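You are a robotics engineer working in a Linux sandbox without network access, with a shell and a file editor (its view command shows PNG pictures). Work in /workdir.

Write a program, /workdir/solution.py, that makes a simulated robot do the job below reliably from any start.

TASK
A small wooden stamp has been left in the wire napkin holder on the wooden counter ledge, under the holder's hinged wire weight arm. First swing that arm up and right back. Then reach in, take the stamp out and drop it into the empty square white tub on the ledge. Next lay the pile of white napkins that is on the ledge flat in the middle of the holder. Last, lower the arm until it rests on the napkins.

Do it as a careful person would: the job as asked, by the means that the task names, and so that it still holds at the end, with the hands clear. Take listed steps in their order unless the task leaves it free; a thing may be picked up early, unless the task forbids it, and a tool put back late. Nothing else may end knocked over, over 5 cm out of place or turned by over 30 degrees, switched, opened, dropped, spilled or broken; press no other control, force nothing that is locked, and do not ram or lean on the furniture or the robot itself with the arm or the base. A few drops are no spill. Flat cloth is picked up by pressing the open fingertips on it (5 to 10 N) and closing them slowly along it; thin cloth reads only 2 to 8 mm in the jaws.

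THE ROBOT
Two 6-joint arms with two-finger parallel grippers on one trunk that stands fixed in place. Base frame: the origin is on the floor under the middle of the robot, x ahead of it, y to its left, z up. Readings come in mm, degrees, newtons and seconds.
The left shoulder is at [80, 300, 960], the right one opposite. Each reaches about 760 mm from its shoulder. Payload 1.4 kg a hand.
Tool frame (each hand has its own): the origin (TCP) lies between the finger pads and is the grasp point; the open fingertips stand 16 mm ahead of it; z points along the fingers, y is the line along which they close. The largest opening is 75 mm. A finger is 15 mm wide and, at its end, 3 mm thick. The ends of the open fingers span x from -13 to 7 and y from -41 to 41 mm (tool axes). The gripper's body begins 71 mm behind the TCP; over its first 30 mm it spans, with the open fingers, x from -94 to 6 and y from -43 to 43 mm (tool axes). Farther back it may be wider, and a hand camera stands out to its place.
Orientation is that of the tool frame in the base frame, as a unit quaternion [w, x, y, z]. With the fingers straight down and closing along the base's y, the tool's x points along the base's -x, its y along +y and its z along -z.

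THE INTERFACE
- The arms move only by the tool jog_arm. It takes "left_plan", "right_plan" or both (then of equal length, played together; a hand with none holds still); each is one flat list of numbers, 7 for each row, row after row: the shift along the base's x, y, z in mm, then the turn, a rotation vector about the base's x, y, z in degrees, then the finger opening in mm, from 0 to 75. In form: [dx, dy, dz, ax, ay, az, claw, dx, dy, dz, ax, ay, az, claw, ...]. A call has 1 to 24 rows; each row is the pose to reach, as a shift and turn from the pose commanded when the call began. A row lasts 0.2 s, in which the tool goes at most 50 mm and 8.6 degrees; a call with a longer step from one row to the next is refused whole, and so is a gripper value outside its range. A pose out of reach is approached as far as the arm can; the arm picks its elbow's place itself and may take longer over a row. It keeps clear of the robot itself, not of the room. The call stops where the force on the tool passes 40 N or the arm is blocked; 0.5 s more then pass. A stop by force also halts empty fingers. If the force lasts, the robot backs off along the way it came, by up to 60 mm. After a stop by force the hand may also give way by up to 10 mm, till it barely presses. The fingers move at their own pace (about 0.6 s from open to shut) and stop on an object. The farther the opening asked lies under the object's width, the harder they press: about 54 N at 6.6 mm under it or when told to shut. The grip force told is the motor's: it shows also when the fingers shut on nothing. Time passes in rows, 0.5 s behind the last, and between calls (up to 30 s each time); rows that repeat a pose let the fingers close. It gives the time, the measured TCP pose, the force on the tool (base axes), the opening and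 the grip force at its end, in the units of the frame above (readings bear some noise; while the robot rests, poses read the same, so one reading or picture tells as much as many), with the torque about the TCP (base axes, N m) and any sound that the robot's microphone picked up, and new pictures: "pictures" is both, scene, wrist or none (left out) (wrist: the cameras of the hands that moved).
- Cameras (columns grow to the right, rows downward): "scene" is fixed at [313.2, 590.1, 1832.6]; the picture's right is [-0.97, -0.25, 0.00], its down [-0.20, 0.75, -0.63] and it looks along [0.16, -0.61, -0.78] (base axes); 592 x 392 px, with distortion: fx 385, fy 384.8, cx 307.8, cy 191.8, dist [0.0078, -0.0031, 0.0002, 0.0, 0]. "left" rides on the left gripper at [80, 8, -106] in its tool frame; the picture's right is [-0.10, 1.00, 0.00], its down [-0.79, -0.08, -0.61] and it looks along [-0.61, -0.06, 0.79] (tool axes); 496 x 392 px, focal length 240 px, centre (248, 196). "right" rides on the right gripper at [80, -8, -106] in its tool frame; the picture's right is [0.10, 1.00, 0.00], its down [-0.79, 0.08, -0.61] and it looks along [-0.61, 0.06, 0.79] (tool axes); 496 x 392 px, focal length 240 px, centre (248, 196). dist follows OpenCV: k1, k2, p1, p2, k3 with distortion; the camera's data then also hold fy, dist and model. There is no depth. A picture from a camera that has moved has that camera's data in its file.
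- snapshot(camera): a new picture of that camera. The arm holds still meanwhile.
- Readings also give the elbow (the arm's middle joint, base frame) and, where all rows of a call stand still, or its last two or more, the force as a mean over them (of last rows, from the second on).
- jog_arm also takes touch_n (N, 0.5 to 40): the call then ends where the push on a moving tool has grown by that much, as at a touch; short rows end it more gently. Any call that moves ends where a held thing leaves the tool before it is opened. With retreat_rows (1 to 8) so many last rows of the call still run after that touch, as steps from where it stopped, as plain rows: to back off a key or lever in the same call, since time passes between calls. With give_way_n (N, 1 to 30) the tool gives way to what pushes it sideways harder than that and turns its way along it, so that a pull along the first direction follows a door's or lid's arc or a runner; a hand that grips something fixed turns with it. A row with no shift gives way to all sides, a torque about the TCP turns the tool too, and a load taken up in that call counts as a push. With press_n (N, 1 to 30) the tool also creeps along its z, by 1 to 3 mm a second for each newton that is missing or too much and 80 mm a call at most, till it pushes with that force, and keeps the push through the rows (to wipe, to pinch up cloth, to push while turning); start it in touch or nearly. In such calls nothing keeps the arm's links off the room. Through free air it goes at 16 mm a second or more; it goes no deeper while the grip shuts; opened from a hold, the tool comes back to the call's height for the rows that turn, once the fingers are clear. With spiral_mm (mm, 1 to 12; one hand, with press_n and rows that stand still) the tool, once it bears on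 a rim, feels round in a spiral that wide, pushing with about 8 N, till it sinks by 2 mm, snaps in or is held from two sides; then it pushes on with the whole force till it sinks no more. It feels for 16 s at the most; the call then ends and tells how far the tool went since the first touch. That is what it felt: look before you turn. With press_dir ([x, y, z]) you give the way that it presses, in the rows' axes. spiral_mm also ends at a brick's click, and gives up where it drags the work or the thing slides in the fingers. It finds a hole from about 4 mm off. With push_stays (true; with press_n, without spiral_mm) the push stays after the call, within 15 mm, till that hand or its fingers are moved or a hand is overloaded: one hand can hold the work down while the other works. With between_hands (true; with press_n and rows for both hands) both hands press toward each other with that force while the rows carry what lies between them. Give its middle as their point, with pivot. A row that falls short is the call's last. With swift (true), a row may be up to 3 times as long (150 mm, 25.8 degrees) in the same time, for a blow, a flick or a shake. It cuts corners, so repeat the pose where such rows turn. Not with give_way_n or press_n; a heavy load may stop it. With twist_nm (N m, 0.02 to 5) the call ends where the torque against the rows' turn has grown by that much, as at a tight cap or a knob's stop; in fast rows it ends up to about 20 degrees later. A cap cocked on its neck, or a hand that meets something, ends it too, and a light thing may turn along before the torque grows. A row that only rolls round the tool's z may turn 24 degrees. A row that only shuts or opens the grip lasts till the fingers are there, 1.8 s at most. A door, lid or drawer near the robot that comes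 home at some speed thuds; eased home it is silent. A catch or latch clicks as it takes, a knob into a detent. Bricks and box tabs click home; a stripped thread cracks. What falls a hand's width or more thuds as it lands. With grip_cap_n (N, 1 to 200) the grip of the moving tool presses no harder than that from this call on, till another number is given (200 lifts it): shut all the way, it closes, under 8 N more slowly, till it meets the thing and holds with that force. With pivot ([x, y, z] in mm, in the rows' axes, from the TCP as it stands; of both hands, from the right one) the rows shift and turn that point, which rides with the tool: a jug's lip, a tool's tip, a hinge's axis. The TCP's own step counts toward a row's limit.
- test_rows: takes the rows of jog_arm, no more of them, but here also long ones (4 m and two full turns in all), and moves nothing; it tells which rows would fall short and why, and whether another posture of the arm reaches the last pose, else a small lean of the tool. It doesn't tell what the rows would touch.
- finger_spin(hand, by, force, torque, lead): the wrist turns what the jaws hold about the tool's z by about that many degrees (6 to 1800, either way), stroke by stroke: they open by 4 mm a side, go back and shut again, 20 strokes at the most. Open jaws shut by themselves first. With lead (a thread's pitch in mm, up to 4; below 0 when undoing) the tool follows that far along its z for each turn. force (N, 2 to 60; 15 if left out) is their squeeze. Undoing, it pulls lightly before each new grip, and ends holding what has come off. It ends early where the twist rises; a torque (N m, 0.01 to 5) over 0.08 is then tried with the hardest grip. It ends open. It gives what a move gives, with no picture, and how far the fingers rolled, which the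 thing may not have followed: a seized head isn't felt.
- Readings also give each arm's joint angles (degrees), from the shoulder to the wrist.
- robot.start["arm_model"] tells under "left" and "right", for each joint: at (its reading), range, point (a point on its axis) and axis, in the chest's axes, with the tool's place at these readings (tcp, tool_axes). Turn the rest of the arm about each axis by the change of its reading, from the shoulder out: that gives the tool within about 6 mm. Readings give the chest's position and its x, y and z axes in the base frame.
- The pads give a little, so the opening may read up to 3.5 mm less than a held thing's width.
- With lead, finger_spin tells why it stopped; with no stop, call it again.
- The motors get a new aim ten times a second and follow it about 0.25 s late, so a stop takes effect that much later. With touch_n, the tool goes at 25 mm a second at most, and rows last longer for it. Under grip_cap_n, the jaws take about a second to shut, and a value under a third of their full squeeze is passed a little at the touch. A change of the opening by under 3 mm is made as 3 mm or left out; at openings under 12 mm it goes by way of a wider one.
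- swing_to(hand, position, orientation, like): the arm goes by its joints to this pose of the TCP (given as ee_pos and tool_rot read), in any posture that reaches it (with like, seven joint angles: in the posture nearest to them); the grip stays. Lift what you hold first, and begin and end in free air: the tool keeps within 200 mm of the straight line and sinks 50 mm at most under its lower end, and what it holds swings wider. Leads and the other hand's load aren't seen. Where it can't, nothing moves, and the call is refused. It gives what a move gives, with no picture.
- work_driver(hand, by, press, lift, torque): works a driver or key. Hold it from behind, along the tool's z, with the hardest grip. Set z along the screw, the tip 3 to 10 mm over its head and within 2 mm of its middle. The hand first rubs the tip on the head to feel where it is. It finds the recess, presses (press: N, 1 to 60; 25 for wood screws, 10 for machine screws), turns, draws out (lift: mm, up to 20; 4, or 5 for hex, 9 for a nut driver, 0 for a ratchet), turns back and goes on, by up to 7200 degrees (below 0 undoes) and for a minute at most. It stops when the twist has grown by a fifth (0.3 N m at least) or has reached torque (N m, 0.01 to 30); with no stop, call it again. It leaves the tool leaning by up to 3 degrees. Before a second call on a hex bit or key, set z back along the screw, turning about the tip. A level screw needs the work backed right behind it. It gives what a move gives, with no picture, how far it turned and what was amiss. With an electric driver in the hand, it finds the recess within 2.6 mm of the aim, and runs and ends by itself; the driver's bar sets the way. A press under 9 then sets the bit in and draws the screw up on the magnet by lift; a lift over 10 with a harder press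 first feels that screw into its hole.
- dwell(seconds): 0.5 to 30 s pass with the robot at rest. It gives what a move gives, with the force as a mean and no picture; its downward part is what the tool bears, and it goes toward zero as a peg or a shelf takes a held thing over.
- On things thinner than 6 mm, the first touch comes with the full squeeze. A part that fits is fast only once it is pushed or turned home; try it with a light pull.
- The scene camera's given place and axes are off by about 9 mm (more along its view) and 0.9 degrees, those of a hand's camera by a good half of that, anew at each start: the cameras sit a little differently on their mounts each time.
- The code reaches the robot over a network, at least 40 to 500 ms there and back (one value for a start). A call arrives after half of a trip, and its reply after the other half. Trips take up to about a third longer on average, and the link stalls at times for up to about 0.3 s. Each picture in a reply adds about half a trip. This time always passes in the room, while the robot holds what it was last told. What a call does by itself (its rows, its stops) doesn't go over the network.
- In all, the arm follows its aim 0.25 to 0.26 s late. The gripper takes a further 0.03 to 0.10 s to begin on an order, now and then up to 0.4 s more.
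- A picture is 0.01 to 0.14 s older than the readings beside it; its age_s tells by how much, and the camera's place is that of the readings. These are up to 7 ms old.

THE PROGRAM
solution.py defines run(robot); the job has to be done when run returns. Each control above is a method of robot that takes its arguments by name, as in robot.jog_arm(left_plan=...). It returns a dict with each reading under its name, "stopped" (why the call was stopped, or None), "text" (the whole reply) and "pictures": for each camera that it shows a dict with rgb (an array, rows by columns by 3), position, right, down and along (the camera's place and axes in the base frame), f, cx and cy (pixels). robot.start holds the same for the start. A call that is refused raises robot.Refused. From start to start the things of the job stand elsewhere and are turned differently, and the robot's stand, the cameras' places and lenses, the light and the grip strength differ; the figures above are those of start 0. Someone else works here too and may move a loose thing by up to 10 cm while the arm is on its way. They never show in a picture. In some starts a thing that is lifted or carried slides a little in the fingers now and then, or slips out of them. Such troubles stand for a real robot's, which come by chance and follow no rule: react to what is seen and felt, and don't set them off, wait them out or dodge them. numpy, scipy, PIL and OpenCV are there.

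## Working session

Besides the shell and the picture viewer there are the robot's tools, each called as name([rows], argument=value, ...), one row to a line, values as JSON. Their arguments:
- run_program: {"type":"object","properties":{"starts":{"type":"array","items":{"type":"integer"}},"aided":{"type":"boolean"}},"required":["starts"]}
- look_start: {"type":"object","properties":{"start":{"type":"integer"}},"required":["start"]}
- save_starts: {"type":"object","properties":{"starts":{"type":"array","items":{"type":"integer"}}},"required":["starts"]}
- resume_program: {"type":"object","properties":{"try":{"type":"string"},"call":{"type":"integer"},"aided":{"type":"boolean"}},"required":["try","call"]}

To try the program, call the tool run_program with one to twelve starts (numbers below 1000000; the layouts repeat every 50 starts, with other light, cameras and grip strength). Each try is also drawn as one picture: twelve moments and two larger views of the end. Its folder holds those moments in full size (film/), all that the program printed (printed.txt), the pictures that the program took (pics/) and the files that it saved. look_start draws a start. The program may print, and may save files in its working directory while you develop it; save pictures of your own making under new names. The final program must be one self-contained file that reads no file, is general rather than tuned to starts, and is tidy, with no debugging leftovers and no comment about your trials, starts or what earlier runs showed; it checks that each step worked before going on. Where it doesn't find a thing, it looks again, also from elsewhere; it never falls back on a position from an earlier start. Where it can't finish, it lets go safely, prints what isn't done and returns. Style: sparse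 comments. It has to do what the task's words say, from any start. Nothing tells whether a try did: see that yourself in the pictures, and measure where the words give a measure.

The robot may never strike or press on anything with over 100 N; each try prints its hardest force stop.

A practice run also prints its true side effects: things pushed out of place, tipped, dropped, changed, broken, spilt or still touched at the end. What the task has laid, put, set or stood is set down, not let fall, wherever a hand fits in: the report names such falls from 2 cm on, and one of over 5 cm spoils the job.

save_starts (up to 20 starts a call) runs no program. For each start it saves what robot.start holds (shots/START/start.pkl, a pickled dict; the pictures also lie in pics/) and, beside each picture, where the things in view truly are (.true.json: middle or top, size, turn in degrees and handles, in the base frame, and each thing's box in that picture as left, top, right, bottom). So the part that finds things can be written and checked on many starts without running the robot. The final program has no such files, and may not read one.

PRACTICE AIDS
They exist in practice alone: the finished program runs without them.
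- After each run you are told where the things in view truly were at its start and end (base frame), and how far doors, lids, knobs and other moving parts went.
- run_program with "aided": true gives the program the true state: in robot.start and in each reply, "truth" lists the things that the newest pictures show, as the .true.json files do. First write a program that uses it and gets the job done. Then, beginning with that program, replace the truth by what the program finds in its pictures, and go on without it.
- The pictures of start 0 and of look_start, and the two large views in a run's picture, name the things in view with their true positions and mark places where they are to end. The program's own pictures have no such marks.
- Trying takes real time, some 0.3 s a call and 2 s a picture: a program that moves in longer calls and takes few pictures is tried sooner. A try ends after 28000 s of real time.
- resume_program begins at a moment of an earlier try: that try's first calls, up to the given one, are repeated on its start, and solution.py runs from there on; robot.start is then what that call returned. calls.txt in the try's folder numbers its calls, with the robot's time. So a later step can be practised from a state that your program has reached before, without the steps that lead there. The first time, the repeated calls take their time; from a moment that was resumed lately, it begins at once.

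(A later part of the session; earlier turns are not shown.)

View /workdir/pics/a.png

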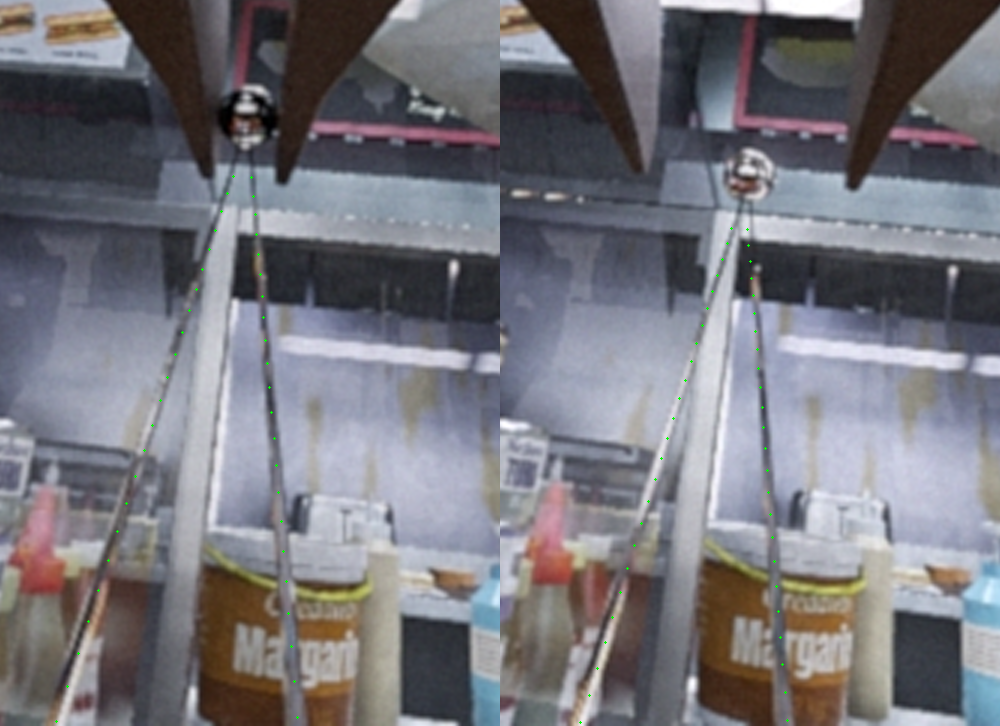

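```bash
cd /workdir && ls dev runs && cat dev/mk.sh && cat dev/p1.py
```

```text
dev:
arm1.py
ba0.py
base.py
c1.py
c10.py
c11.py
c12.py
c13.py
c2.py
c3.py
c4.py
c5.py
c6.py
c7.py
c8.py
c9.py
dbg.py
errs.pkl
exp1.py
eyes.pkl
fake.py
fing.py
hold.py
jo.py
kin.py
mk.sh
mont.py
mot0.py
off.py
p1.py
p2.py
p3.py
p4.py
pile_eyes.pkl
prof.py
reach.py
reach2.py
show.py
t1.py
views.pkl
vis0.py
x1.py
zoom.py

runs:
002_start1
005_start0
006_start0
007_start0
007_start21
007_start6
008_start0
009_start0
010_start1
010_start10
010_start12
010_start2
010_start21
010_start3
010_start4
010_start40
010_start5
010_start7
010_start8
010_start9
011_start2
012_start2
cd /workdir; cat dev/p1.py dev/p2.py dev/p3.py dev/p4.py ${1:+dev/dbg.py} > solution.py
import cv2
import numpy as np
from scipy.spatial.transform import Rotation

BLURS = (4.0, 2.2, 1.2, 0.7)


def turn(rotvec):
    return Rotation.from_rotvec(np.array(rotvec, float), degrees=True).as_matrix()


def yawed(degrees):
    return turn(np.multiply.outer(degrees, [0, 0, 1]))


def facing(yaw, pitch, roll=0.0):
    """Tool axes for fingers that head along yaw and point pitch degrees below level."""
    return Rotation.from_euler("ZYZ", [yaw, 90 + pitch, roll], degrees=True).as_matrix()


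def apply(axes, vector):
    return (axes @ np.asarray(vector, float)[..., None])[..., 0]


def chain(a, b):
    """Pose b, given in the frame of pose a. A pose is (place, axes), or arrays of them."""
    return a[0] + apply(a[1], b[0]), a[1] @ b[1]


def inverse(pose):
    back = np.swapaxes(pose[1], -1, -2)
    return -apply(back, pose[0]), back


def gap(a, b):
    """Shift and turn that lead from pose a to pose b."""
    return np.r_[b[0] - a[0], Rotation.from_matrix(b[1] @ a[1].T).as_rotvec(degrees=True)]


def moved(pose, change):
    return pose[0] + change[..., :3], turn(change[..., 3:6]) @ pose[1]


def strokes(points, step, *extra):
    """Samples of a polyline as rows of place, direction and the extra values."""
    points = np.asarray(points, float)
    rows = []
        length = np.linalg.norm(b - a)
        count = max(1, round(length / step))
        rows += [[*(a + (b - a) * (i + 0.5) / count), *((b - a) / length), *extra] for i in range(count)]
    return np.array(rows)


def solid(foot, top, step):
    """Samples round the top and the sides of a convex body, each with its face's normal."""
    rows = []
    for face in [top] + [[foot[i - 1], foot[i], top[i], top[i - 1]] for i in range(len(top))]:
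        normal = np.cross(face[1] - face[0], face[2] - face[1])
        rows.append(strokes([*face, face[0]], step, *normal / np.linalg.norm(normal)))
    return np.vstack(rows)


def oblong(half_x, half_y, z, radius=0.0):
    """Corners of a level rectangle, anticlockwise, rounded if a radius is given."""
    corners = []
    for i, (x, y) in enumerate([(1, 1), (-1, 1), (-1, -1), (1, -1)]):
        for angle in np.radians(90 * i + np.array([0, 45, 90] if radius else [0])):
            corners.append([x * (half_x - radius) + radius * np.cos(angle), y * (half_y - radius) + radius * np.sin(angle), z])
    return np.array(corners)


def wire_sides(wires, eye):
    """The two outlines that round wires show to an eye."""
    across = np.cross(wires[:, 3:6], wires[:, :3] - eye)
    across *= wires[:, 6:] / np.linalg.norm(across, axis=1)[:, None]
    return np.vstack([np.c_[wires[:, :3] + side * across, wires[:, 3:6]] for side in (1, -1)])


def search(score, spread, seeds=None, levels=(1, 2, 3), keep=12, brood=96):
    """Best parameters and their score, by an evolution strategy from many seeds, coarse to fine."""
    rng = np.random.default_rng(0)
    dims = len(spread)
    if seeds is None:
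        seeds = rng.normal(size=(4000, dims)) * spread
    values = np.concatenate([score(part, levels[0]) for part in np.array_split(seeds, len(seeds) // 200 + 1)])
    means = seeds[np.argsort(-values)[:keep]]
    covs = np.tile(np.diag((0.35 * np.array(spread)) ** 2), (len(means), 1, 1))
    for i, level in enumerate([*np.repeat(levels, 6), *[levels[-1]] * 3 * dims]):
        steps = rng.normal(size=(len(means), brood, dims)) @ np.swapaxes(np.linalg.cholesky(covs), 1, 2)
        values = np.array([score(mean + step, level) for mean, step in zip(means, steps)])
        best = np.take_along_axis(steps, np.argsort(-values)[:, :brood // 8, None], 1)
        means = means + best.mean(1)
        covs = 0.4 * covs + 0.75 * np.swapaxes(best, 1, 2) @ best / best.shape[1]
        order = np.argsort(-values.max(1))[:max(2, int(len(means) * (0.88 if i > 3 else 1)))]
        means, covs = means[order], covs[order]
    values = score(means, levels[-1])
    return means[values.argmax()], float(values.max())


def gradients(image):
    image = cv2.GaussianBlur(image, (0, 0), 0.6)
    return cv2.Scharr(image, cv2.CV_32F, 1, 0) / 32, cv2.Scharr(image, cv2.CV_32F, 0, 1) / 32


class Picture:
    """Scores models against a picture; an eye is the camera's pose in the model's frame."""

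    def __init__(self, data):
        self.f, self.cx, self.cy = (float(data[key]) for key in ("f", "cx", "cy"))
        self.rgb = data["rgb"].astype(np.float32)
        self.clear = np.ones(self.rgb.shape[:2], np.uint8)
        self.maps = {}

    def hide(self, corners, eye):
        u, v = self.project(corners, eye)
        hull = cv2.convexHull(np.c_[u[0], v[0]].astype(np.int32))
        cv2.fillConvexPoly(self.clear, hull, 0)
        cv2.polylines(self.clear, [hull], True, 0, 8)

    def feature(self, name):
        red, green, blue = np.moveaxis(self.rgb, 2, 0)
        low, high = self.rgb.min(2), self.rgb.max(2)
        if name == "edge":
            gx, gy = gradients(self.rgb)
            xx, yy, xy = (gx * gx).mean(2), (gy * gy).mean(2), (gx * gy).mean(2)
            size = np.sqrt(xx + yy) + 1e-3
            return np.dstack([yy - xx, -2 * xy]) / (size * (size + 6))[..., None]
        crimson = (0.3 * red + 0.7 * blue - green) / (high + 20)
        if name == "white":
            return np.clip((low / (high + 15) - 0.55) / 0.2, -1, 1)
        if name == "red":
            return np.clip((crimson - 0.08) / 0.12, -1, 1)
        tones = {"paler": 200 * (low + 5) / (high + 10), "lighter": 100 * np.log(high + 20), "redder": 300 * crimson}
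        slope = np.dstack(gradients(tones[name]))
        return slope / (np.linalg.norm(slope, axis=2)[..., None] + 6)

    def lookup(self, name, level, u, v):
        if name not in self.maps:
            image = self.feature(name)
            image[self.clear == 0] = 0
            self.maps[name] = [cv2.GaussianBlur(image, (0, 0), blur) for blur in BLURS]
        return cv2.remap(self.maps[name][level], u - 0.5, v - 0.5, cv2.INTER_LINEAR)

    def project(self, model, eye):
        """Pixels of the model's points and, where it has them, their directions."""
        back = np.swapaxes(eye[1].reshape(-1, 3, 3), 1, 2).astype(np.float32)
        columns = model.T.astype(np.float32)
        point = back @ columns[:3] - back @ eye[0].reshape(-1, 3, 1).astype(np.float32)
        depth = np.maximum(point[:, 2], 5)
        x, y = point[:, 0] / depth, point[:, 1] / depth
        pixels = self.f * x + self.cx, self.f * y + self.cy
        if len(columns) == 3:
            return pixels
        way = back @ columns[3:6]
        du, dv = way[:, 0] - x * way[:, 2], way[:, 1] - y * way[:, 2]
        size = np.sqrt(du * du + dv * dv + 1e-3)
        if len(columns) == 9:
            shown = eye[0].reshape(-1, 3) @ columns[6:] > (columns[:3] * columns[6:]).sum(0)
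            du, dv = du * shown, dv * shown
        return *pixels, du / size, dv / size

    def edges(self, model, eye, level):
        u, v, du, dv = self.project(model, eye)
        field = self.lookup("edge", level, u, v)
        return (field[..., 0] * (du * du - dv * dv) + field[..., 1] * 2 * du * dv).mean(1)

    def borders(self, name, model, eye, level):
        """How well the picture grows paler, or lighter, to the left of the model's lines."""
        u, v, du, dv = self.project(model, eye)
        field = self.lookup(name, level, u, v)
        return (field[..., 0] * dv - field[..., 1] * du).mean(1)

    def colour(self, name, points, eye, level):
        return self.lookup(name, level, *self.project(points, eye)).mean(1)


def holder_wires():
    frame = oblong(75.5, 101, 12)
    wires = [strokes([*frame, frame[0]], 9, 1.5)]
    wires += [strokes([(-71, y, 12.2), (60, y, 12.2)], 11, 1.0) for y in 23.15 * np.arange(-3.5, 4)]
    wires.append(strokes([(75.5, y, z) for y, z in [(-30, 15), (-30, 68), (-23, 75.5), (23, 75.5), (30, 68), (30, 15)]], 11, 0.9))
    bow = [(26.3 * np.cos(a), 0, 62.2 + 26.3 * np.sin(a)) for a in np.linspace(0, np.pi, 9)]
    hoop = np.array([(26.3, 0, 15), *bow, (-26.3, 0, 15)])
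    return np.vstack(wires + [strokes(hoop + [x, y, 0], 8, 1.2) for x in (-37.6, 37.6) for y in (-101, 101)])


HOLDER = holder_wires()
FINGER = np.array([[-41, 38.7, -26.2], [-6.5, 37.5, 14.3], [3.9, 37.5, 14.6], [6.2, 40.0, 13.6],
                   [4.8, 45.3, -10.4], [4.9, 61.2, -48.8], [9.6, 58.6, -61.4]])
HAND_ERROR = np.array([7.0, 7, 7, 3, 3, 3])


def hand_picture(data, mount, width):
    picture = Picture(data)
    finger = np.vstack([FINGER, [[-70, 40, -62], [-70, 62, -62]]]) - [0, 37.5 - width / 2, 0]
    body = np.array([[x, y, z] for x in (9, -90) for y in (-62, 62) for z in (-60, -90)])
    for part in (finger, finger * [1, -1, 1], body):
        picture.hide(part, mount)
    return picture
```

```bash
cd /workdir && cat dev/p2.py
```

```text
def ring(corners, step):
    return strokes([*corners, corners[0]], step)


LEDGE_LINE = strokes([(0, 260, 0), (0, -260, 0)], 13)
LEDGE_EDGES = [("paler", 80, 0), ("paler", -80, -10), ("lighter", -80, -30)]
PILE_FOOT, PILE_COVER = oblong(50.5, 52.5, 1) @ yawed(2).T, oblong(50.5, 53, 16) @ yawed(-0.7).T + [7.4, 0, 0]
PILE, PILE_RIM = solid(PILE_FOOT, PILE_COVER, 8), ring(PILE_COVER, 6)
PILE_TOP = np.array([[x, y, 16] for x in np.linspace(-42, 42, 5) for y in np.linspace(-44, 44, 5)])
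TUB = solid(oblong(44, 49, 1, 10), oblong(55, 60, 100, 12), 16)
TUB_RIM, TUB_MOUTH = ring(oblong(55, 60, 100, 15), 10), ring(oblong(49, 54, 100, 11), 10)
TUB_WALL = np.vstack([oblong(38, 42, z, 10) for z in (15, 45, 80)])
STAMP_BASE = solid(oblong(17, 17, 0), oblong(17, 17, 12), 4)
STAMP_PAD = np.array([[18 * np.cos(a), 18 * np.sin(a), z] for a in np.linspace(-1, 1, 7) for z in (2, 6, 9)])
STAMP_OUTLINE = np.vstack([strokes([(0, r * side, z) for r, z in [(15, 12), (8, 30), (15, 55), (7.5, 68)]], 3) for side in (1, -1)])
FLOOR, HINGE, ARM_LENGTH, BALL_RADIUS = 14.0, np.array([75.5, 0, 75.3]), 116.5, 6.0
ARM_WIRES = np.vstack([strokes([(-8, 13.5 * side, 0), (8 - ARM_LENGTH, 1.3 * side, 0)], 4, 1.0) for side in (1, -1)])


def match_holder(picture, eye, level):
    return 2.5 * picture.edges(wire_sides(HOLDER, eye[0].mean(0)), eye, level)


def match_pile(picture, eye, level):
    return (0.5 * picture.edges(PILE_RIM, eye, level) + 0.15 * picture.borders("lighter", PILE_RIM, eye, level)
            + 2 * picture.borders("paler", PILE, eye, level) + 0.15 * picture.colour("white", PILE_TOP, eye, level))


def match_tub(picture, eye, level):
    return (picture.edges(TUB, eye, level) + 2 * picture.borders("paler", TUB, eye, level)
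            + 0.4 * picture.edges(TUB_RIM, eye, level) - 0.6 * picture.borders("lighter", TUB_MOUTH, eye, level)
            + 0.15 * picture.colour("white", TUB_WALL, eye, level))


def match_stamp(picture, eye, level):
    front = yawed(np.degrees(np.arctan2(eye[0][:, 1], eye[0][:, 0])))
    head_on = chain(inverse((np.zeros(3), front)), eye)
    return (0.7 * picture.edges(STAMP_OUTLINE, head_on, level) + 2 * picture.borders("redder", STAMP_BASE, eye, level)
            + 0.3 * picture.colour("red", STAMP_PAD, head_on, level))


def match_arm(picture, eye, level):
    centre = np.array([-ARM_LENGTH, 0, 0])
    sight = eye[0].mean(0) - centre
    circle = np.linspace(0, 2 * np.pi, 25)
    outline = centre + BALL_RADIUS * np.c_[np.cos(circle), np.sin(circle)] @ np.linalg.svd(sight[None])[2][1:]
    outline = np.c_[(outline[1:] + outline[:-1]) / 2, np.diff(outline, axis=0)]
    return picture.edges(wire_sides(ARM_WIRES, eye[0].mean(0)), eye, level) + 0.7 * picture.edges(outline, eye, level)


def arm_pose(angle):
    """The weight arm in the holder's frame; the angle is 0 where it is level and 90 where it is upright."""
    return HINGE, turn([0, angle, 0])


def ball_place(angle):
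    return HINGE + turn([0, angle, 0]) @ [-ARM_LENGTH, 0, 0]


def standing(spot, height=0.0):
    """Pose of an upright thing from its spot: x, y and yaw."""
    spot = np.asarray(spot, float)
    return spot * [1, 1, 0] + [0, 0, height], yawed(spot[..., 2])


def scatter(middle, half, count):
    return middle + np.random.default_rng(1).uniform(-1, 1, (count, len(half))) * half


class View:
    """A hand camera's picture with the hand's pose in the ledge frame, which the fits correct."""

    def __init__(self, picture, pose, mount):
        self.picture, self.pose, self.mount = picture, pose, mount

    def eye(self, errors=np.zeros((1, 6))):
        return chain(moved(self.pose, errors), self.mount)

    def match_ledge(self, eye, level):
        y = self.pose[0][1]
        return sum(self.picture.borders(name, LEDGE_LINE + [x, y, z, 0, 0, 0], eye, level) for name, x, z in LEDGE_EDGES) / 4

    def fit_ledge(self, doubt):
        def score(errors, level):
            return self.match_ledge(self.eye(errors), level) - 0.003 * ((errors / doubt) ** 2).sum(1)
        return search(score, doubt)

    def fit(self, match, guess, span, doubt=HAND_ERROR):
        """Spot of a thing on the ledge, the hand's pose that goes with it, and how well the thing matches."""
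        def thing(x, eye, level):
            return match(self.picture, chain(inverse(standing(x[:, 6:])), eye), level)

        def score(x, level):
            eye = self.eye(x)
            return thing(x, eye, level) + self.match_ledge(eye, level) - 0.002 * ((x[:, :6] / doubt) ** 2).sum(1)

        errors = self.fit_ledge(doubt)[0]
        wide = scatter(np.r_[errors, guess], [2, 0, 2, 0, 0, 0, *span], 8000)
        near = scatter(np.r_[np.zeros(6), guess], [*HAND_ERROR, 3, 3, 3], 2000)
        spread = [6, 3, 6, 1.5, 1.5, 1.5, 9, 9, 6]
        fits = [search(score, spread, wide), search(score, spread, near, keep=4)]
        rough = max(fits, key=lambda fit: fit[1])[0]
        for quarter in range(round(span[2] / 45)):
            seeds = scatter(rough + 90 * quarter * np.eye(9)[8], [2, 0, 2, 0, 0, 0, 12, 12, 3], 600)
            fits.append(search(score, spread, seeds, keep=2))
        best = max(fits, key=lambda fit: fit[1])[0]
        return best[6:], moved(self.pose, best), float(thing(best[None], self.eye(best[None]), 3)[0])

    def find(self, match, placed, guess, span, tries=6000):
        """Spot of a thing and how well it matches, with the hand's pose taken as it is."""
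        eye = self.eye()
        return search(lambda spots, level: match(self.picture, chain(inverse(placed(spots)), eye), level),
                      [10, 10, 10], scatter(guess, span, tries), keep=20, brood=48)

    def arm_angle(self, holder):
        angles = np.arange(-25.0, 106)
        eyes = [chain(inverse(chain(holder, arm_pose(angle))), self.eye()) for angle in angles]
        scores = [match_arm(self.picture, eye, 2)[0] for eye in eyes]
        return angles[np.argmax(scores)], max(scores)

    def fit_arm(self, arm):
        """The hand's pose as the weight arm shows it from close by."""
        doubt = np.array([2.5, 4, 4, 1, 1, 1])

        def score(errors, level):
            return match_arm(self.picture, chain(inverse(arm), self.eye(errors)), level) - 0.01 * ((errors / doubt) ** 2).sum(1)
        errors, quality = search(score, doubt, keep=6)
        return moved(self.pose, errors), quality
```

```bash
cd /workdir && cat dev/p3.py
```

```text
JOINTS = [0, 1, 3, 4, 5, 6]
JOINT_LAG = np.array([0.18, 0.6, 0.5, 0.42, 0.37, 0.29])


class Failed(Exception):
    pass


def between(start, poses, step, turn_step):
    rows = []
    for end in poses:
        change = gap(start, end)
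        count = int(max(np.linalg.norm(change[:3]) / step, np.linalg.norm(change[3:]) / turn_step)) + 1
        rows += [moved(start, change * (i + 1) / count) for i in range(count)]
        start = end
    return rows


class Linkage:
    def __init__(self, model, chest):
        self.rest, self.range, points, self.lines = (np.array(model[key], float)[JOINTS] for key in ("at", "range", "point", "axis"))
        self.range[2, 0] = 18
        self.points = points + chest
        self.tool = np.array(model["tcp"]) + chest, Rotation.from_matrix(np.array(model["tool_axes"]).T).as_matrix()

    def forward(self, joints):
        """The tool's pose and its change for each degree of each joint."""
        pose, hinges = (np.zeros(3), np.eye(3)), []
        for point, line, step in zip(self.points, self.lines, turn(self.lines * (joints - self.rest)[:, None])):
            hinges.append((pose[0] + pose[1] @ point, pose[1] @ line))
            pose = chain(pose, (point - step @ point, step))
        points, lines = np.swapaxes(hinges, 0, 1)
        pose = chain(pose, self.tool)
        return pose, np.vstack([np.radians(np.cross(lines, pose[0] - points)).T, lines.T])

    def solve(self, pose, joints, margin):
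        weight = np.array([1, 1, 1, 2, 2, 2])
        low, high = self.range[:, 0] + margin, self.range[:, 1] - margin
        for _ in range(40):
            joints = np.clip(joints, low, high)
            here, jacobian = self.forward(joints)
            error, jacobian = gap(here, pose) * weight, jacobian * weight[:, None]
            if np.linalg.norm(error) < 0.03:
                break
            pull = jacobian.T @ error
            jacobian[:, (joints <= low) & (pull < 0) | (joints >= high) & (pull > 0)] = 0
            step = np.linalg.solve(jacobian.T @ jacobian + 0.02 * np.eye(6), jacobian.T @ error)
            joints = joints + step / max(1, np.abs(step).max() / 15)
        return np.clip(joints, low, high), np.linalg.norm(error) < 0.5


class Hand:
    """One arm. Poses go in and out in the ledge frame, as this hand's camera last saw it."""

    def __init__(self, robot, name):
        self.robot, self.name, self.reply = robot, name, robot.start
        self.side = 1 if name == "left" else -1
        self.linkage = Linkage(robot.start["arm_model"][name], np.array(robot.start["chest position"]))
        self.frame, self.twist = (np.zeros(3), np.eye(3)), np.eye(3)
        self.command = self.goal = self.reading()
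        self.sense, self.sag = np.zeros(6), np.zeros(6)
        self.claw = 75
        self.mount = self.find_mount(robot.start["pictures"][name])

    def value(self, key):
        return np.array(self.reply[f"{self.name}_{key}"], float)

    def reading(self):
        return self.value("ee_pos"), Rotation.from_quat(np.roll(self.value("tool_rot"), -1)).as_matrix()

    def joints(self):
        return self.linkage.solve(self.reading(), self.value("joint angles")[JOINTS], -10)[0]

    def pose(self):
        place, axes = chain(inverse(self.frame), self.reading())
        return place, axes @ self.twist

    def as_read(self, pose):
        return chain(self.frame, (pose[0], pose[1] @ self.twist.T))

    def believe(self, pose):
        place, axes = self.reading()
        self.frame = place - self.frame[1] @ pose[0], self.frame[1]
        self.twist = axes.T @ self.frame[1] @ pose[1]

    def find_mount(self, data):
        """The camera's true pose on the tool, from the outline of the open fingers."""
        stated = np.array(data["position"]), np.array([data["right"], data["down"], data["along"]]).T
        mount, picture = chain(inverse(self.reading()), stated), Picture(data)
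        finger = FINGER - [0, 37.5 - self.value("width") / 2, 0]
        outline = np.vstack([strokes(finger * [1, side, 1], 4) for side in (1, -1)])
        doubt = np.array([4, 4, 7, 0.5, 0.5, 0.5])

        def eye(x):
            return chain(mount, (x[..., :3], turn(x[..., 3:])))
        return eye(search(lambda x, level: picture.edges(outline, eye(x), level) - 0.002 * ((x / doubt) ** 2).sum(1),
                          doubt, levels=(0, 1, 2, 3))[0])

    def look(self):
        data = self.robot.snapshot(camera=self.name)["pictures"][self.name]
        return View(hand_picture(data, self.mount, self.value("width")), self.pose(), self.mount)

    def reaches(self, *poses):
        return all(self.linkage.solve(self.as_read(pose), self.linkage.rest, 5)[1] for pose in poses)

    def choose(self, poses):
        for pose in poses:
            if self.reaches(pose):
                return pose
        raise Failed(f"the {self.name} hand can't reach the place")

    def play(self, commands, **options):
        rows = between(self.command, commands, 45, 8)
        for i in range(0, len(rows), 24):
            plan = [float(v) for row in rows[i:i + 24] for v in (*gap(self.command, row), self.claw)]
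            self.reply = self.robot.jog_arm(**{f"{self.name}_plan": plan}, **options)
            self.command = rows[i:i + 24][-1]
            if self.reply["stopped"] or "out of reach" in self.reply["text"]:
                self.goal = self.reading()
                self.command = self.led(self.goal, self.joints())
                raise Failed(f"the {self.name} hand was stopped ({self.reply['stopped'] or 'out of reach'})")

    def led(self, pose, joints):
        """The command that leaves the tool at pose, since each joint trails by its friction and sag."""
        return moved(pose, self.linkage.forward(joints)[1] @ (self.sense * JOINT_LAG + self.sag))

    def follow(self, poses, step, free):
        joints, commands = self.joints(), []
        if not free:
            joints = self.linkage.solve(self.goal, joints, 3)[0]
        for pose in between(self.goal, poses, step, min(6, step / 2)):
            after, reached = self.linkage.solve(pose, joints, 3)
            self.sense = np.clip(self.sense + (after - joints) / 0.06, -1, 1)
            self.goal, joints = pose if reached else self.linkage.forward(after)[0], after
            commands.append(self.led(self.goal, joints))
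        self.play(commands + commands[-1:])
        if free:
            miss = np.linalg.solve(self.linkage.forward(joints)[1], gap(self.reading(), self.goal))
            self.sag += miss * (np.abs(self.sense) == 1)

    def move(self, *poses, claw=None, step=30, within=None, free=True):
        """Goes through the poses; free says that the hand touches nothing at the end."""
        self.claw = self.claw if claw is None else claw
        self.follow([self.as_read(pose) for pose in poses], step, free)
        for _ in range(3):
            if within and np.linalg.norm(self.behind()) > within:
                self.follow([self.goal], step, free)

    def shift(self, offset, **options):
        place, axes = self.pose()
        self.move((place + offset, axes), **options)

    def behind(self):
        return self.frame[1].T @ (self.goal[0] - self.reading()[0])

    def feel(self, poses, way, limit):
        """Steps through the poses until something holds the hand back; says whether it did."""
        for pose in poses:
            self.move(pose, step=5, free=False)
            if self.behind() @ way > limit:
                return True
        return False

    def relax(self):
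        self.goal, self.sense = self.reading(), np.zeros(6)
        self.play([self.led(self.goal, self.joints())])

    def grip(self, claw, force=None):
        self.claw = claw
        self.play([self.command] * 4, **({"grip_cap_n": force} if force else {}))
        return float(self.value("width"))
```

```bash
cd /workdir && cat dev/p4.py; cat dev/dbg.py; cat dev/off.py; cat dev/x1.py
```

```text
BALL_GRIP = np.array([-1.5, 0, 9])
STAMP_GRIP = np.array([-3, 0, 0])
GRIP_HEIGHT = 52
PILE_BITE = 22


def holding(point, axes, offset):
    """The tool pose with these axes that puts the tool's point offset on the given point."""
    return np.asarray(point, float) - axes @ offset, axes


def backed(pose, distance):
    return pose[0] - distance * pose[1][:, 2], pose[1]


def raised(pose, height):
    return pose[0] + [0, 0, height], pose[1]


def square(angle):
    return (angle + 45) % 90 - 45


class Job:
    def __init__(self, robot):
        self.left, self.right = self.hands = Hand(robot, "left"), Hand(robot, "right")
        self.spots = {}
        self.arm_hand, self.arm_angle = None, None

    @property
    def holder(self):
        return standing(self.spots["holder"])

    def locate(self, hand, name, span, view=None, doubt=HAND_ERROR):
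        match, least = {"holder": (match_holder, 0.42), "tub": (match_tub, 0.45), "pile": (match_pile, 0.55)}[name]
        view = view or hand.look()
        spot, view.pose, quality = view.fit(match, self.spots[name], span, doubt)
        if quality < least:
            raise Failed(f"the {name} is not in sight")
        self.spots[name] = spot
        hand.believe(view.pose)
        return view

    def park(self, hand, claw=75):
        hand.claw = claw
        hand.follow([(np.array([330, 300 * hand.side, 1135.0]), facing(0, 50))], 40, True)

    def survey(self):
        for hand in self.hands:
            y = 300 * hand.side
            hand.move((np.array([285, y, 1000]), facing(0, 85)), (np.array([300, y, 1115]), facing(0, 62)),
                      (np.array([390, 0.6 * y, 1135]), facing(-28 * hand.side, 48)), step=40)
        fits = []
        for hand in self.hands:
            hand.frame = np.array([560.0, 0, 955]), np.eye(3)
            fits.append(hand.look().fit(match_holder, np.zeros(3), [10, 220, 4], np.array([35, 7, 10, 3, 3, 5.0])))
        self.spots["holder"] = max(fits, key=lambda fit: fit[2])[0]
        self.align([fit[1] for fit in fits])

    def align(self, poses):
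        """Turns the ledge frame so that it agrees with both hands' distances from the ledge."""
        read = self.left.reading()[0] - self.right.reading()[0]
        ahead = poses[0][0][0] - poses[1][0][0]
        yaw = np.degrees(np.arcsin(ahead / np.linalg.norm(read[:2])) - np.arctan2(read[0], read[1]))
        for hand, pose in zip(self.hands, poses):
            hand.frame = hand.frame[0], yawed(yaw)
            hand.believe(pose)

    def view_holder(self, hand, attempt=0):
        x, y, z, yaw = [(-115, 45, 135, 18), (-120, 90, 140, 32), (-130, 10, 135, 5)][attempt % 3]
        place = np.array([x, y * hand.side, z])
        hand.move(hand.choose(chain(self.holder, (place, facing(-yaw * hand.side, pitch))) for pitch in range(48, 20, -3)), claw=75)
        return self.locate(hand, "holder", [20, 120, 10])

    def at_ball(self, angle, yaw, pitch):
        return chain(self.holder, holding(ball_place(angle), facing(yaw, pitch), BALL_GRIP))

    def plan_swing(self, hand, low):
        """The hand's pose for each angle of the weight arm, with a heading that stays the same."""
        for yaw, top in [(0, 10), (5, 5), (10, 5), (10, 0), (15, 0), (20, -3), (28, -3)]:
            for bottom in (35, 28, 20):
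                def pose(angle):
                    return self.at_ball(angle, -yaw * hand.side, np.interp(angle, [0, 90], [bottom, top]))
                if hand.reaches(*map(pose, (98, 60, 30, low))):
                    return pose
        raise Failed("the weight arm is out of reach")

    def pinch_ball(self, hand):
        if not 8 < hand.grip(0, force=4) < 15:
            raise Failed("the fingers missed the weight arm's ball")

    def let_go(self, hand, claw, distance):
        hand.relax()
        hand.grip(claw)
        hand.move(backed(hand.pose(), distance), step=12)

    def raise_arm(self, attempt):
        hand = self.arm_hand = self.left if self.left.as_read(self.holder)[0][1] > 0 else self.right
        self.park(self.right if hand is self.left else self.left)
        self.view_holder(hand, attempt)
        angle = 7.4
        swing = self.plan_swing(hand, angle)
        hand.move(backed(swing(angle), 40), claw=60)
        view = self.locate(hand, "holder", [20, 120, 10])
        view.arm_angle(self.holder)
        hand.move(backed(swing(angle), 20), claw=45, step=10)
        view = self.locate(hand, "holder", [10, 20, 4])
        view.arm_angle(self.holder)
        view.fit_arm(chain(self.holder, arm_pose(angle)))
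        hand.move(swing(angle), claw=30, step=6, within=1.5)
        self.pinch_ball(hand)
        hand.look().fit_arm(chain(self.holder, arm_pose(angle)))
        hand.move(*map(swing, np.linspace(angle, 88, 22)), step=12, free=False)
        hand.feel(map(swing, np.arange(90, 104, 1.5)), self.holder[1][:, 0], 4)
        hand.look()
        self.let_go(hand, 40, 30)
        hand.look()
        hand.move(backed(swing(96), 110))
        self.arm_angle = self.view_holder(hand).arm_angle(self.holder)[0]
        if hand is self.left:
            self.park(hand)

    def view_side(self, hand, name, attempt=0):
        y = self.spots["holder"][1] + hand.side * (280, 380, 200)[attempt % 3]
        hand.move(hand.choose((np.array([-140, y, 175]), facing(0, pitch)) for pitch in range(50, 20, -5)), claw=75)
        self.spots[name] = np.array([0, y, 0])
        self.locate(hand, name, [70, 200, 180 if name == "pile" else 90])

    def over_tub(self, hand, height, back, steepest):
        place = standing(self.spots["tub"], height)[0] - [back, 0, 0]
        return hand.choose(holding(place, facing(yaw, pitch), STAMP_GRIP) for pitch in range(steepest, 5, -3) for yaw in (0, 15, -10))

    def bin_stamp(self, attempt):
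        hand = self.right
        self.view_side(hand, "tub", attempt)
        view = self.view_holder(hand, attempt)

        def inside(spots):
            return chain(self.holder, standing(spots, FLOOR))

        def grasp(spot):
            place = raised(inside(spot), GRIP_HEIGHT)[0]
            return hand.choose(holding(place, facing(yaw, pitch), STAMP_GRIP) for pitch in (35, 30, 25, 20) for yaw in (10, 20, 28))
        spot, quality = view.find(match_stamp, inside, np.zeros(3), [60, 85, 45])
        hand.move(backed(grasp(spot), 50))
        view = self.locate(hand, "holder", [20, 120, 10])
        spot, quality = view.find(match_stamp, inside, np.zeros(3), [60, 85, 45])
        pose = grasp(spot)
        hand.move(backed(pose, 40), pose, claw=65, step=10, within=2.5)
        if not 12 < hand.grip(0, force=20) < 37:
            raise Failed("the fingers missed the stamp")
        hand.look()
        hand.move(raised(pose, 30), step=10)
        hand.look()
        hand.move(raised(pose, 108), self.over_tub(hand, 174, 35, 45), step=20)
        for back in (0, 0):
            self.locate(hand, "tub", [50, 120, 90])
            hand.move(self.over_tub(hand, 168, back, 45), step=15)
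        pitch = np.arcsin(-hand.pose()[1][2, 2])
        hand.move(self.over_tub(hand, 118 - 50 * np.tan(pitch), 0, 45), step=10)
        hand.look()
        hand.grip(48)
        hand.move(self.over_tub(hand, 160, 0, 45), step=15)
        hand.move(hand.choose((standing(self.spots["tub"], 175)[0] + [-30, 20, 0], facing(0, pitch, -90)) for pitch in range(60, 5, -5)), claw=75)
        self.locate(hand, "tub", [30, 30, 10])
        self.park(hand)

    def drag(self, hand, target, height=0.0):
        """Presses both fingertips on the pile and slides it to the target spot."""
        start = self.spots["pile"]
        heading = (start[2] - target[2]) / 2
        for ahead, pitch in [(a, p) for a in (5, -15, -30) for p in (60, 52, 45, 38)] + [(-30, 30)]:
            touch = holding(standing(start, height + 16)[0] + [ahead, 0, 0], facing(heading, pitch), [5, 0, 15])
            grip = chain(inverse(standing(start)), touch)
            path = [chain(standing(spot), grip) for spot in np.linspace(start, target, 5)]
            if hand.reaches(raised(touch, 30), raised(path[-1], 30)):
                break
        else:
            raise Failed("the napkins are out of reach")
        hand.move(raised(touch, 30), claw=60)
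        self.locate(hand, "pile", [60, 110, 20])
        start = self.spots["pile"]
        path = [chain(standing(spot), grip) for spot in np.linspace(start, target, 5)]
        hand.move(raised(path[0], 12), step=10, within=3)
        hand.move(raised(path[0], -15), step=6, free=False)
        hand.move(*(raised(pose, -15) for pose in path), step=6, free=False)
        hand.move(raised(path[-1], 30), step=8)

    def view_pile(self, hand):
        place = standing(self.spots["pile"], 100)[0] - [55, 0, 0]
        hand.move(hand.choose((place, facing(0, pitch)) for pitch in range(58, 20, -4)), claw=75)
        self.locate(hand, "pile", [60, 110, 180])

    def lay_pile(self, attempt):
        hand = self.left
        self.view_side(hand, "pile", attempt)
        y = self.spots["holder"][1] + 260
        for _ in range(5):
            self.view_pile(hand)
            spot = self.spots["pile"]
            skew = square(spot[2])
            if abs(spot[0] + 59) < 4 and abs(skew) < 7:
                break
            rough = abs(skew) > 15 or abs(spot[1] - y) > 60
            self.drag(hand, np.array([-40 if rough else -59, y if rough else spot[1], spot[2] - skew]))
        else:
            raise Failed("the napkins would not slide to the ledge's edge")

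        def jaws(base, point, tilt, opening):
            axes = turn([0, tilt, 0]) @ facing(heading, 0, 90)
            return chain(base, holding(point, axes, [0, -opening / 2, 16]))

        def propped(base, tilt):
            return jaws(base, np.array([51, 0, 0]) + turn([0, tilt, 0]) @ [PILE_BITE - 102, 0, 0], tilt, 16)

        for tilt, heading in [(t, h) for t in (38, 33, 28, 22) for h in (0, -10, -20)]:
            if hand.reaches(raised(propped(raised(self.holder, FLOOR), tilt), 15)):
                break
        else:
            raise Failed("the holder is out of reach")

        def here():
            return standing([*self.spots["pile"][:2], square(self.spots["pile"][2])])
        hand.move(jaws(here(), [-85, 0, 35], 30, 75))
        self.locate(hand, "pile", [30, 60, 10])
        hand.move(jaws(here(), [-72, 0, 10], 25, 60), jaws(here(), [-68, 0, -18], 25, 60), claw=60, step=15, within=3)
        hand.look()
        hand.move(jaws(here(), [PILE_BITE - 51, 0, -18], 25, 60), step=8, free=False)
        hand.look()
        hand.move(propped(here(), 25), step=6, free=False)
        if not 11 < hand.grip(0, force=30) < 20:
            raise Failed("the fingers missed the napkins")
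        hand.look()
        hand.move(raised(propped(here(), 25), 20), step=10)
        hand.look()
        middle = standing([0, self.spots["pile"][1], 0])
        hand.move(raised(propped(middle, 12), 40), raised(propped(middle, 12), 112), raised(propped(self.holder, 12), 112), step=20)
        self.locate(hand, "holder", [20, 120, 10])
        hand.move(raised(propped(self.holder, 20), 100), raised(propped(self.holder, tilt), FLOOR + 25), step=12)
        self.locate(hand, "holder", [10, 20, 4])
        self.right.move((self.holder[0] + [-150, -190, 150], facing(48, 45)))
        self.right.look()
        floor = raised(self.holder, FLOOR)
        hand.move(raised(propped(floor, tilt), 8), step=8, within=2)
        hand.move(raised(propped(floor, tilt), 0), step=4, free=False)
        self.right.look()
        hand.grip(50)
        self.right.look()
        hand.move(jaws(floor, [PILE_BITE - 53, 0, 9], tilt, 50), step=5, free=False)
        self.right.look()
        hand.move(jaws(floor, [-64, 0, 9], tilt, 50), step=5, free=False)
        self.right.look()
        hand.move(jaws(floor, [-90, 0, 40], tilt, 50), jaws(floor, [-120, 30, 110], tilt, 50), step=15)
        self.park(self.right)
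        view = self.view_holder(hand)
        view.find(match_pile, lambda spots: chain(self.holder, standing(spots, FLOOR)), np.zeros(3), [50, 50, 180])
        if hand is not self.arm_hand:
            self.park(hand)

    def lower_arm(self, attempt):
        hand = self.arm_hand
        self.view_holder(hand, attempt).arm_angle(self.holder)
        angle = 95.5
        swing = self.plan_swing(hand, -20)
        hand.move(backed(swing(angle), 110), backed(swing(angle), 25), claw=45, within=2)
        hand.believe(hand.look().fit_arm(chain(self.holder, arm_pose(angle)))[0])
        hand.move(backed(swing(angle), 10), claw=30, step=6, within=1.5)
        hand.believe(hand.look().fit_arm(chain(self.holder, arm_pose(angle)))[0])
        hand.feel([backed(swing(angle), d) for d in (6, 3, 0, -2)], self.holder[1][:, 0], 3)
        self.pinch_ball(hand)
        hand.look()
        hand.move(*map(swing, np.linspace(angle, -10, 24)), step=12, free=False)
        hand.look()
        hand.feel(map(swing, np.arange(-12, -27, -1.5)), [0, 0, -1], 4)
        hand.look()
        self.let_go(hand, 35, 40)
        self.view_holder(hand).arm_angle(self.holder)
        self.park(hand)


def run(robot):
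    job = Job(robot)
    job.survey()
    for step in (job.raise_arm, job.bin_stamp, job.lay_pile, job.lower_arm):
        step(0)


import pickle, sys, traceback
np.set_printoptions(suppress=True, precision=1, linewidth=220)
_LOG=[]; _TXT=open('log.txt','w'); _TR={}; _W=[None]; _last=[{}]
def _f(a): return '('+' '.join('%.1f'%v if abs(v)<20 else '%.0f'%v for v in np.ravel(a))+')' if isinstance(a,(np.ndarray,list)) else '%.2f'%a if isinstance(a,(float,np.floating)) else str(a)
def _say(*a): _TXT.write(' '.join(map(_f,a))+'\n'); _TXT.flush()
def _where():
    f=sys._getframe(2); out=[]
    while f:
        if isinstance(f.f_locals.get('self'),Job): out.append(f'{f.f_code.co_name}:{f.f_lineno-f.f_code.co_firstlineno}')
        f=f.f_back
    return '/'.join(out[::-1][-3:])
def _upd(o):
    if not o.get('truth'): return
    _TR.update({t['name']:t for t in o['truth']})
    if _W[0] is None:
        h=_TR['wire napkin holder']; H=np.array(h['centre']); H[2]=h['foot_top_z'][0]; y=h['yaw']
        if 'tip tin' in _TR: v=np.array(_TR['tip tin']['centre'])-H; y=np.degrees(np.arctan2(v[1],v[0])-np.arctan2(405,137.2))
        _W[0]=H,yawed(y),y; _say('FRAME',H,float(y))
    H,R,y=_W[0]; now={'arm':'%.1f'%(_TR['napkin weight arm']['now']-24.7)} if 'napkin weight arm' in _TR else {}
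    for n in('wire napkin holder','loyalty stamp','plastic tub','napkin pile'):
        if n in _TR: t=_TR[n]; now[n.split()[-1]]=_f(R.T@(t['centre']-H))+' y%.0f t%s'%(t['yaw']-y,t['tilt'])
    ch=[f'{k} {v}' for k,v in now.items() if _last[0].get(k)!=v]; _last[0]=now
    if ch: _say('      TRUE',*ch)
class _Robot:
    def __init__(s,r): s.r=r; s.start=r.start; s.Refused=r.Refused; _upd(r.start)
    def __getattr__(s,n):
        def call(**k):
            o=getattr(s.r,n)(**k); _upd(o); s.o=o; return o
        return call
def _wrap(cls,name,after):
    if not hasattr(cls,name): return
    old=getattr(cls,name)
    def new(s,*a,**k):
        r=None
        try: r=old(s,*a,**k); return r
        finally: after(s,r,*a)
    setattr(cls,name,new)
def _played(s,r,*a):
    extra=[l for l in s.reply['text'].split('\n') if not l.startswith(('left_','right_','chest','clock')) and 'joints allow' not in l]
    _say(s.name[0].upper(),_where(),s.pose()[0],'p%.0f'%np.degrees(np.arcsin(-s.pose()[1][2,2])),'lag',s.behind(),'w%.1f'%s.value('width'),*extra)
def _looked(s,r,*a):
    r.n=len(_LOG); _LOG.append({'tag':_where(),'cam':s.name,'pic':s.robot.o['pictures'][s.name],'read':s.reading(),'belief':s.pose(),'width':float(s.value('width')),'truth':dict(_TR),'mt':s.mount,'spots':dict(_JOB[0].spots)})
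    _say('   look',r.n,s.name[0],_where())
_JOB=[None]
_wrap(Job,'__init__',lambda s,r,*a:_JOB.__setitem__(0,s))
_wrap(Job,'align',lambda s,r,*a:_say('   yaw',float(np.degrees(np.arctan2(s.left.frame[1][1,0],s.left.frame[1][0,0])))))
_wrap(Hand,'play',_played); _wrap(Hand,'look',_looked)
_wrap(View,'fit',lambda s,r,*a:r and _say('   fit',a[0].__name__[6:],r[0],'err',gap(s.pose,r[1]),'q',r[2]))
_wrap(View,'find',lambda s,r,*a:r and _say('   find',a[0].__name__[6:],r[0],'q',r[1]))
_wrap(View,'arm_angle',lambda s,r,*a:r and _say('   angle',*r))
_wrap(View,'fit_arm',lambda s,r,*a:r and _say('   fit_arm',gap(s.pose,r[0]),'q',r[1]))
_wrap(Failed,'__init__',lambda s,r,*a:_say('FAILED',*a))
_run=run
def run(robot):
    try: _run(_Robot(robot))
    except Failed as e: print('failed',e)
    finally: pickle.dump((_LOG,),open('log.pkl','wb'))
import sys,pickle,glob,json,time
sys.path.insert(0,'/workdir/dev')
from p1 import *
np.set_printoptions(suppress=True,precision=1,linewidth=200)
def true_frame(s):
    T={x['name']:x for x in json.load(open(f'/workdir/shots/{s%50}/pics/000_scene.true.json'))['things']}
    h=T['wire napkin holder']; H=np.array(h['centre']); H[2]=h['foot_top_z'][0]
    if 'tip tin' not in T: return H,yawed(h['yaw'])
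    v=np.array(T['tip tin']['centre'])-H
    return H,yawed(np.degrees(np.arctan2(v[1],v[0])-np.arctan2(405,137.2)))
def load(pattern,tags):
    D=[]
    for f in sorted(glob.glob(f'/workdir/runs/{pattern}/log.pkl')):
        s=int(f.split('start')[1].split('/')[0]); W=true_frame(s)
        for i,e in enumerate(pickle.load(open(f,'rb'))[0]):
            if not(tags(e['tag'],i) if callable(tags) else e['tag'] in tags): continue
            mt=e['mt'] if np.ndim(e['mt'][0])==1 else e['mt'][::-1]
            e.update(s=s,i=i,W=W,mt=mt,pose=chain(inverse(W),e['read']),P=hand_picture(e['pic'],mt,e['width'])); D.append(e)
    return D
def thing(e,n):
    t=e['truth'][n]; return chain(inverse(e['W']),(np.array([*t['centre'][:2],t['foot_top_z'][0]]),yawed(t['yaw'])))
def draw(e,items,txt='',k=2):
    im=cv2.resize(e['pic']['rgb'][:,:,::-1],None,fx=k,fy=k,interpolation=cv2.INTER_CUBIC)
    for M,eye in items:
        r=e['P'].project(M,eye)
        for j in range(len(M)):
            if (len(r)==2 or abs(r[2][0,j])+abs(r[3][0,j])>0) and abs(r[0][0,j])+abs(r[1][0,j])<5000: cv2.circle(im,(int(r[0][0,j]*k),int(r[1][0,j]*k)),1,(0,255,0),-1)
    im=np.ascontiguousarray(im[::-1,::-1]); cv2.putText(im,f"{e['s']} {e['i']} {txt}",(8,im.shape[0]-10),0,0.8,(0,255,255),2); return im
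def sheet(ims,cols,scale,out='/workdir/pics/a.png',top=0):
    ims=[i[top:] for i in ims]
    while len(ims)%cols: ims.append(ims[0]*0)
    cv2.imwrite(out,cv2.resize(np.vstack([np.hstack(ims[i:i+cols]) for i in range(0,len(ims),cols)]),None,fx=scale,fy=scale,interpolation=cv2.INTER_AREA))
exec(open('/workdir/dev/p2.py').read())
def tspot(e,n):
    p,R=thing(e,n); return np.array([p[0],p[1],np.degrees(np.arctan2(R[1,0],R[0,0]))])

def _run(robot):
    job=Job(robot); job.survey(); h=job.left; job.park(job.right)
    job.view_side(h,'pile'); job.view_pile(h)
    def rep():
        J=h.linkage.forward(h.joints())[1]; _say('        F',h.value('ft_force'),'M',h.value('moment')*10,'lead',np.linalg.solve(J,gap(h.reading(),h.command)),'tip',chain(h.pose(),(np.array([5,0,15.]),np.eye(3)))[0])
    s=job.spots['pile']; t=np.array([s[0],s[1]+80,s[2]-square(s[2])])
    touch=holding(standing(s,16)[0]+[10,0,0],facing(square(s[2])/2,60),[5,0,15]); g=chain(inverse(standing(s)),touch)
    P=lambda sp,z:raised(chain(standing(sp),g),z)
    h.move(P(s,20),claw=70); rep()
    for z in(5,-10,-25,-40): h.move(P(s,z),step=6,free=False); rep()
    for sp in np.linspace(s,t,5)[1:]: h.move(P(sp,-40),step=6,free=False); rep()
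    for d in(10,20,30,40,50): h.move(P(t-[d,0,0],-40),step=6,free=False); rep()
    h.relax(); rep(); h.shift([0,0,30],step=8); rep()
    for d in(3,3,-3,-3,1.5,-1.5,6,-6):
        h.sag0=h.sag.copy(); h.shift([0,0,d],step=5,free=True); h.sag=h.sag0; rep(); h.grip(70)
```

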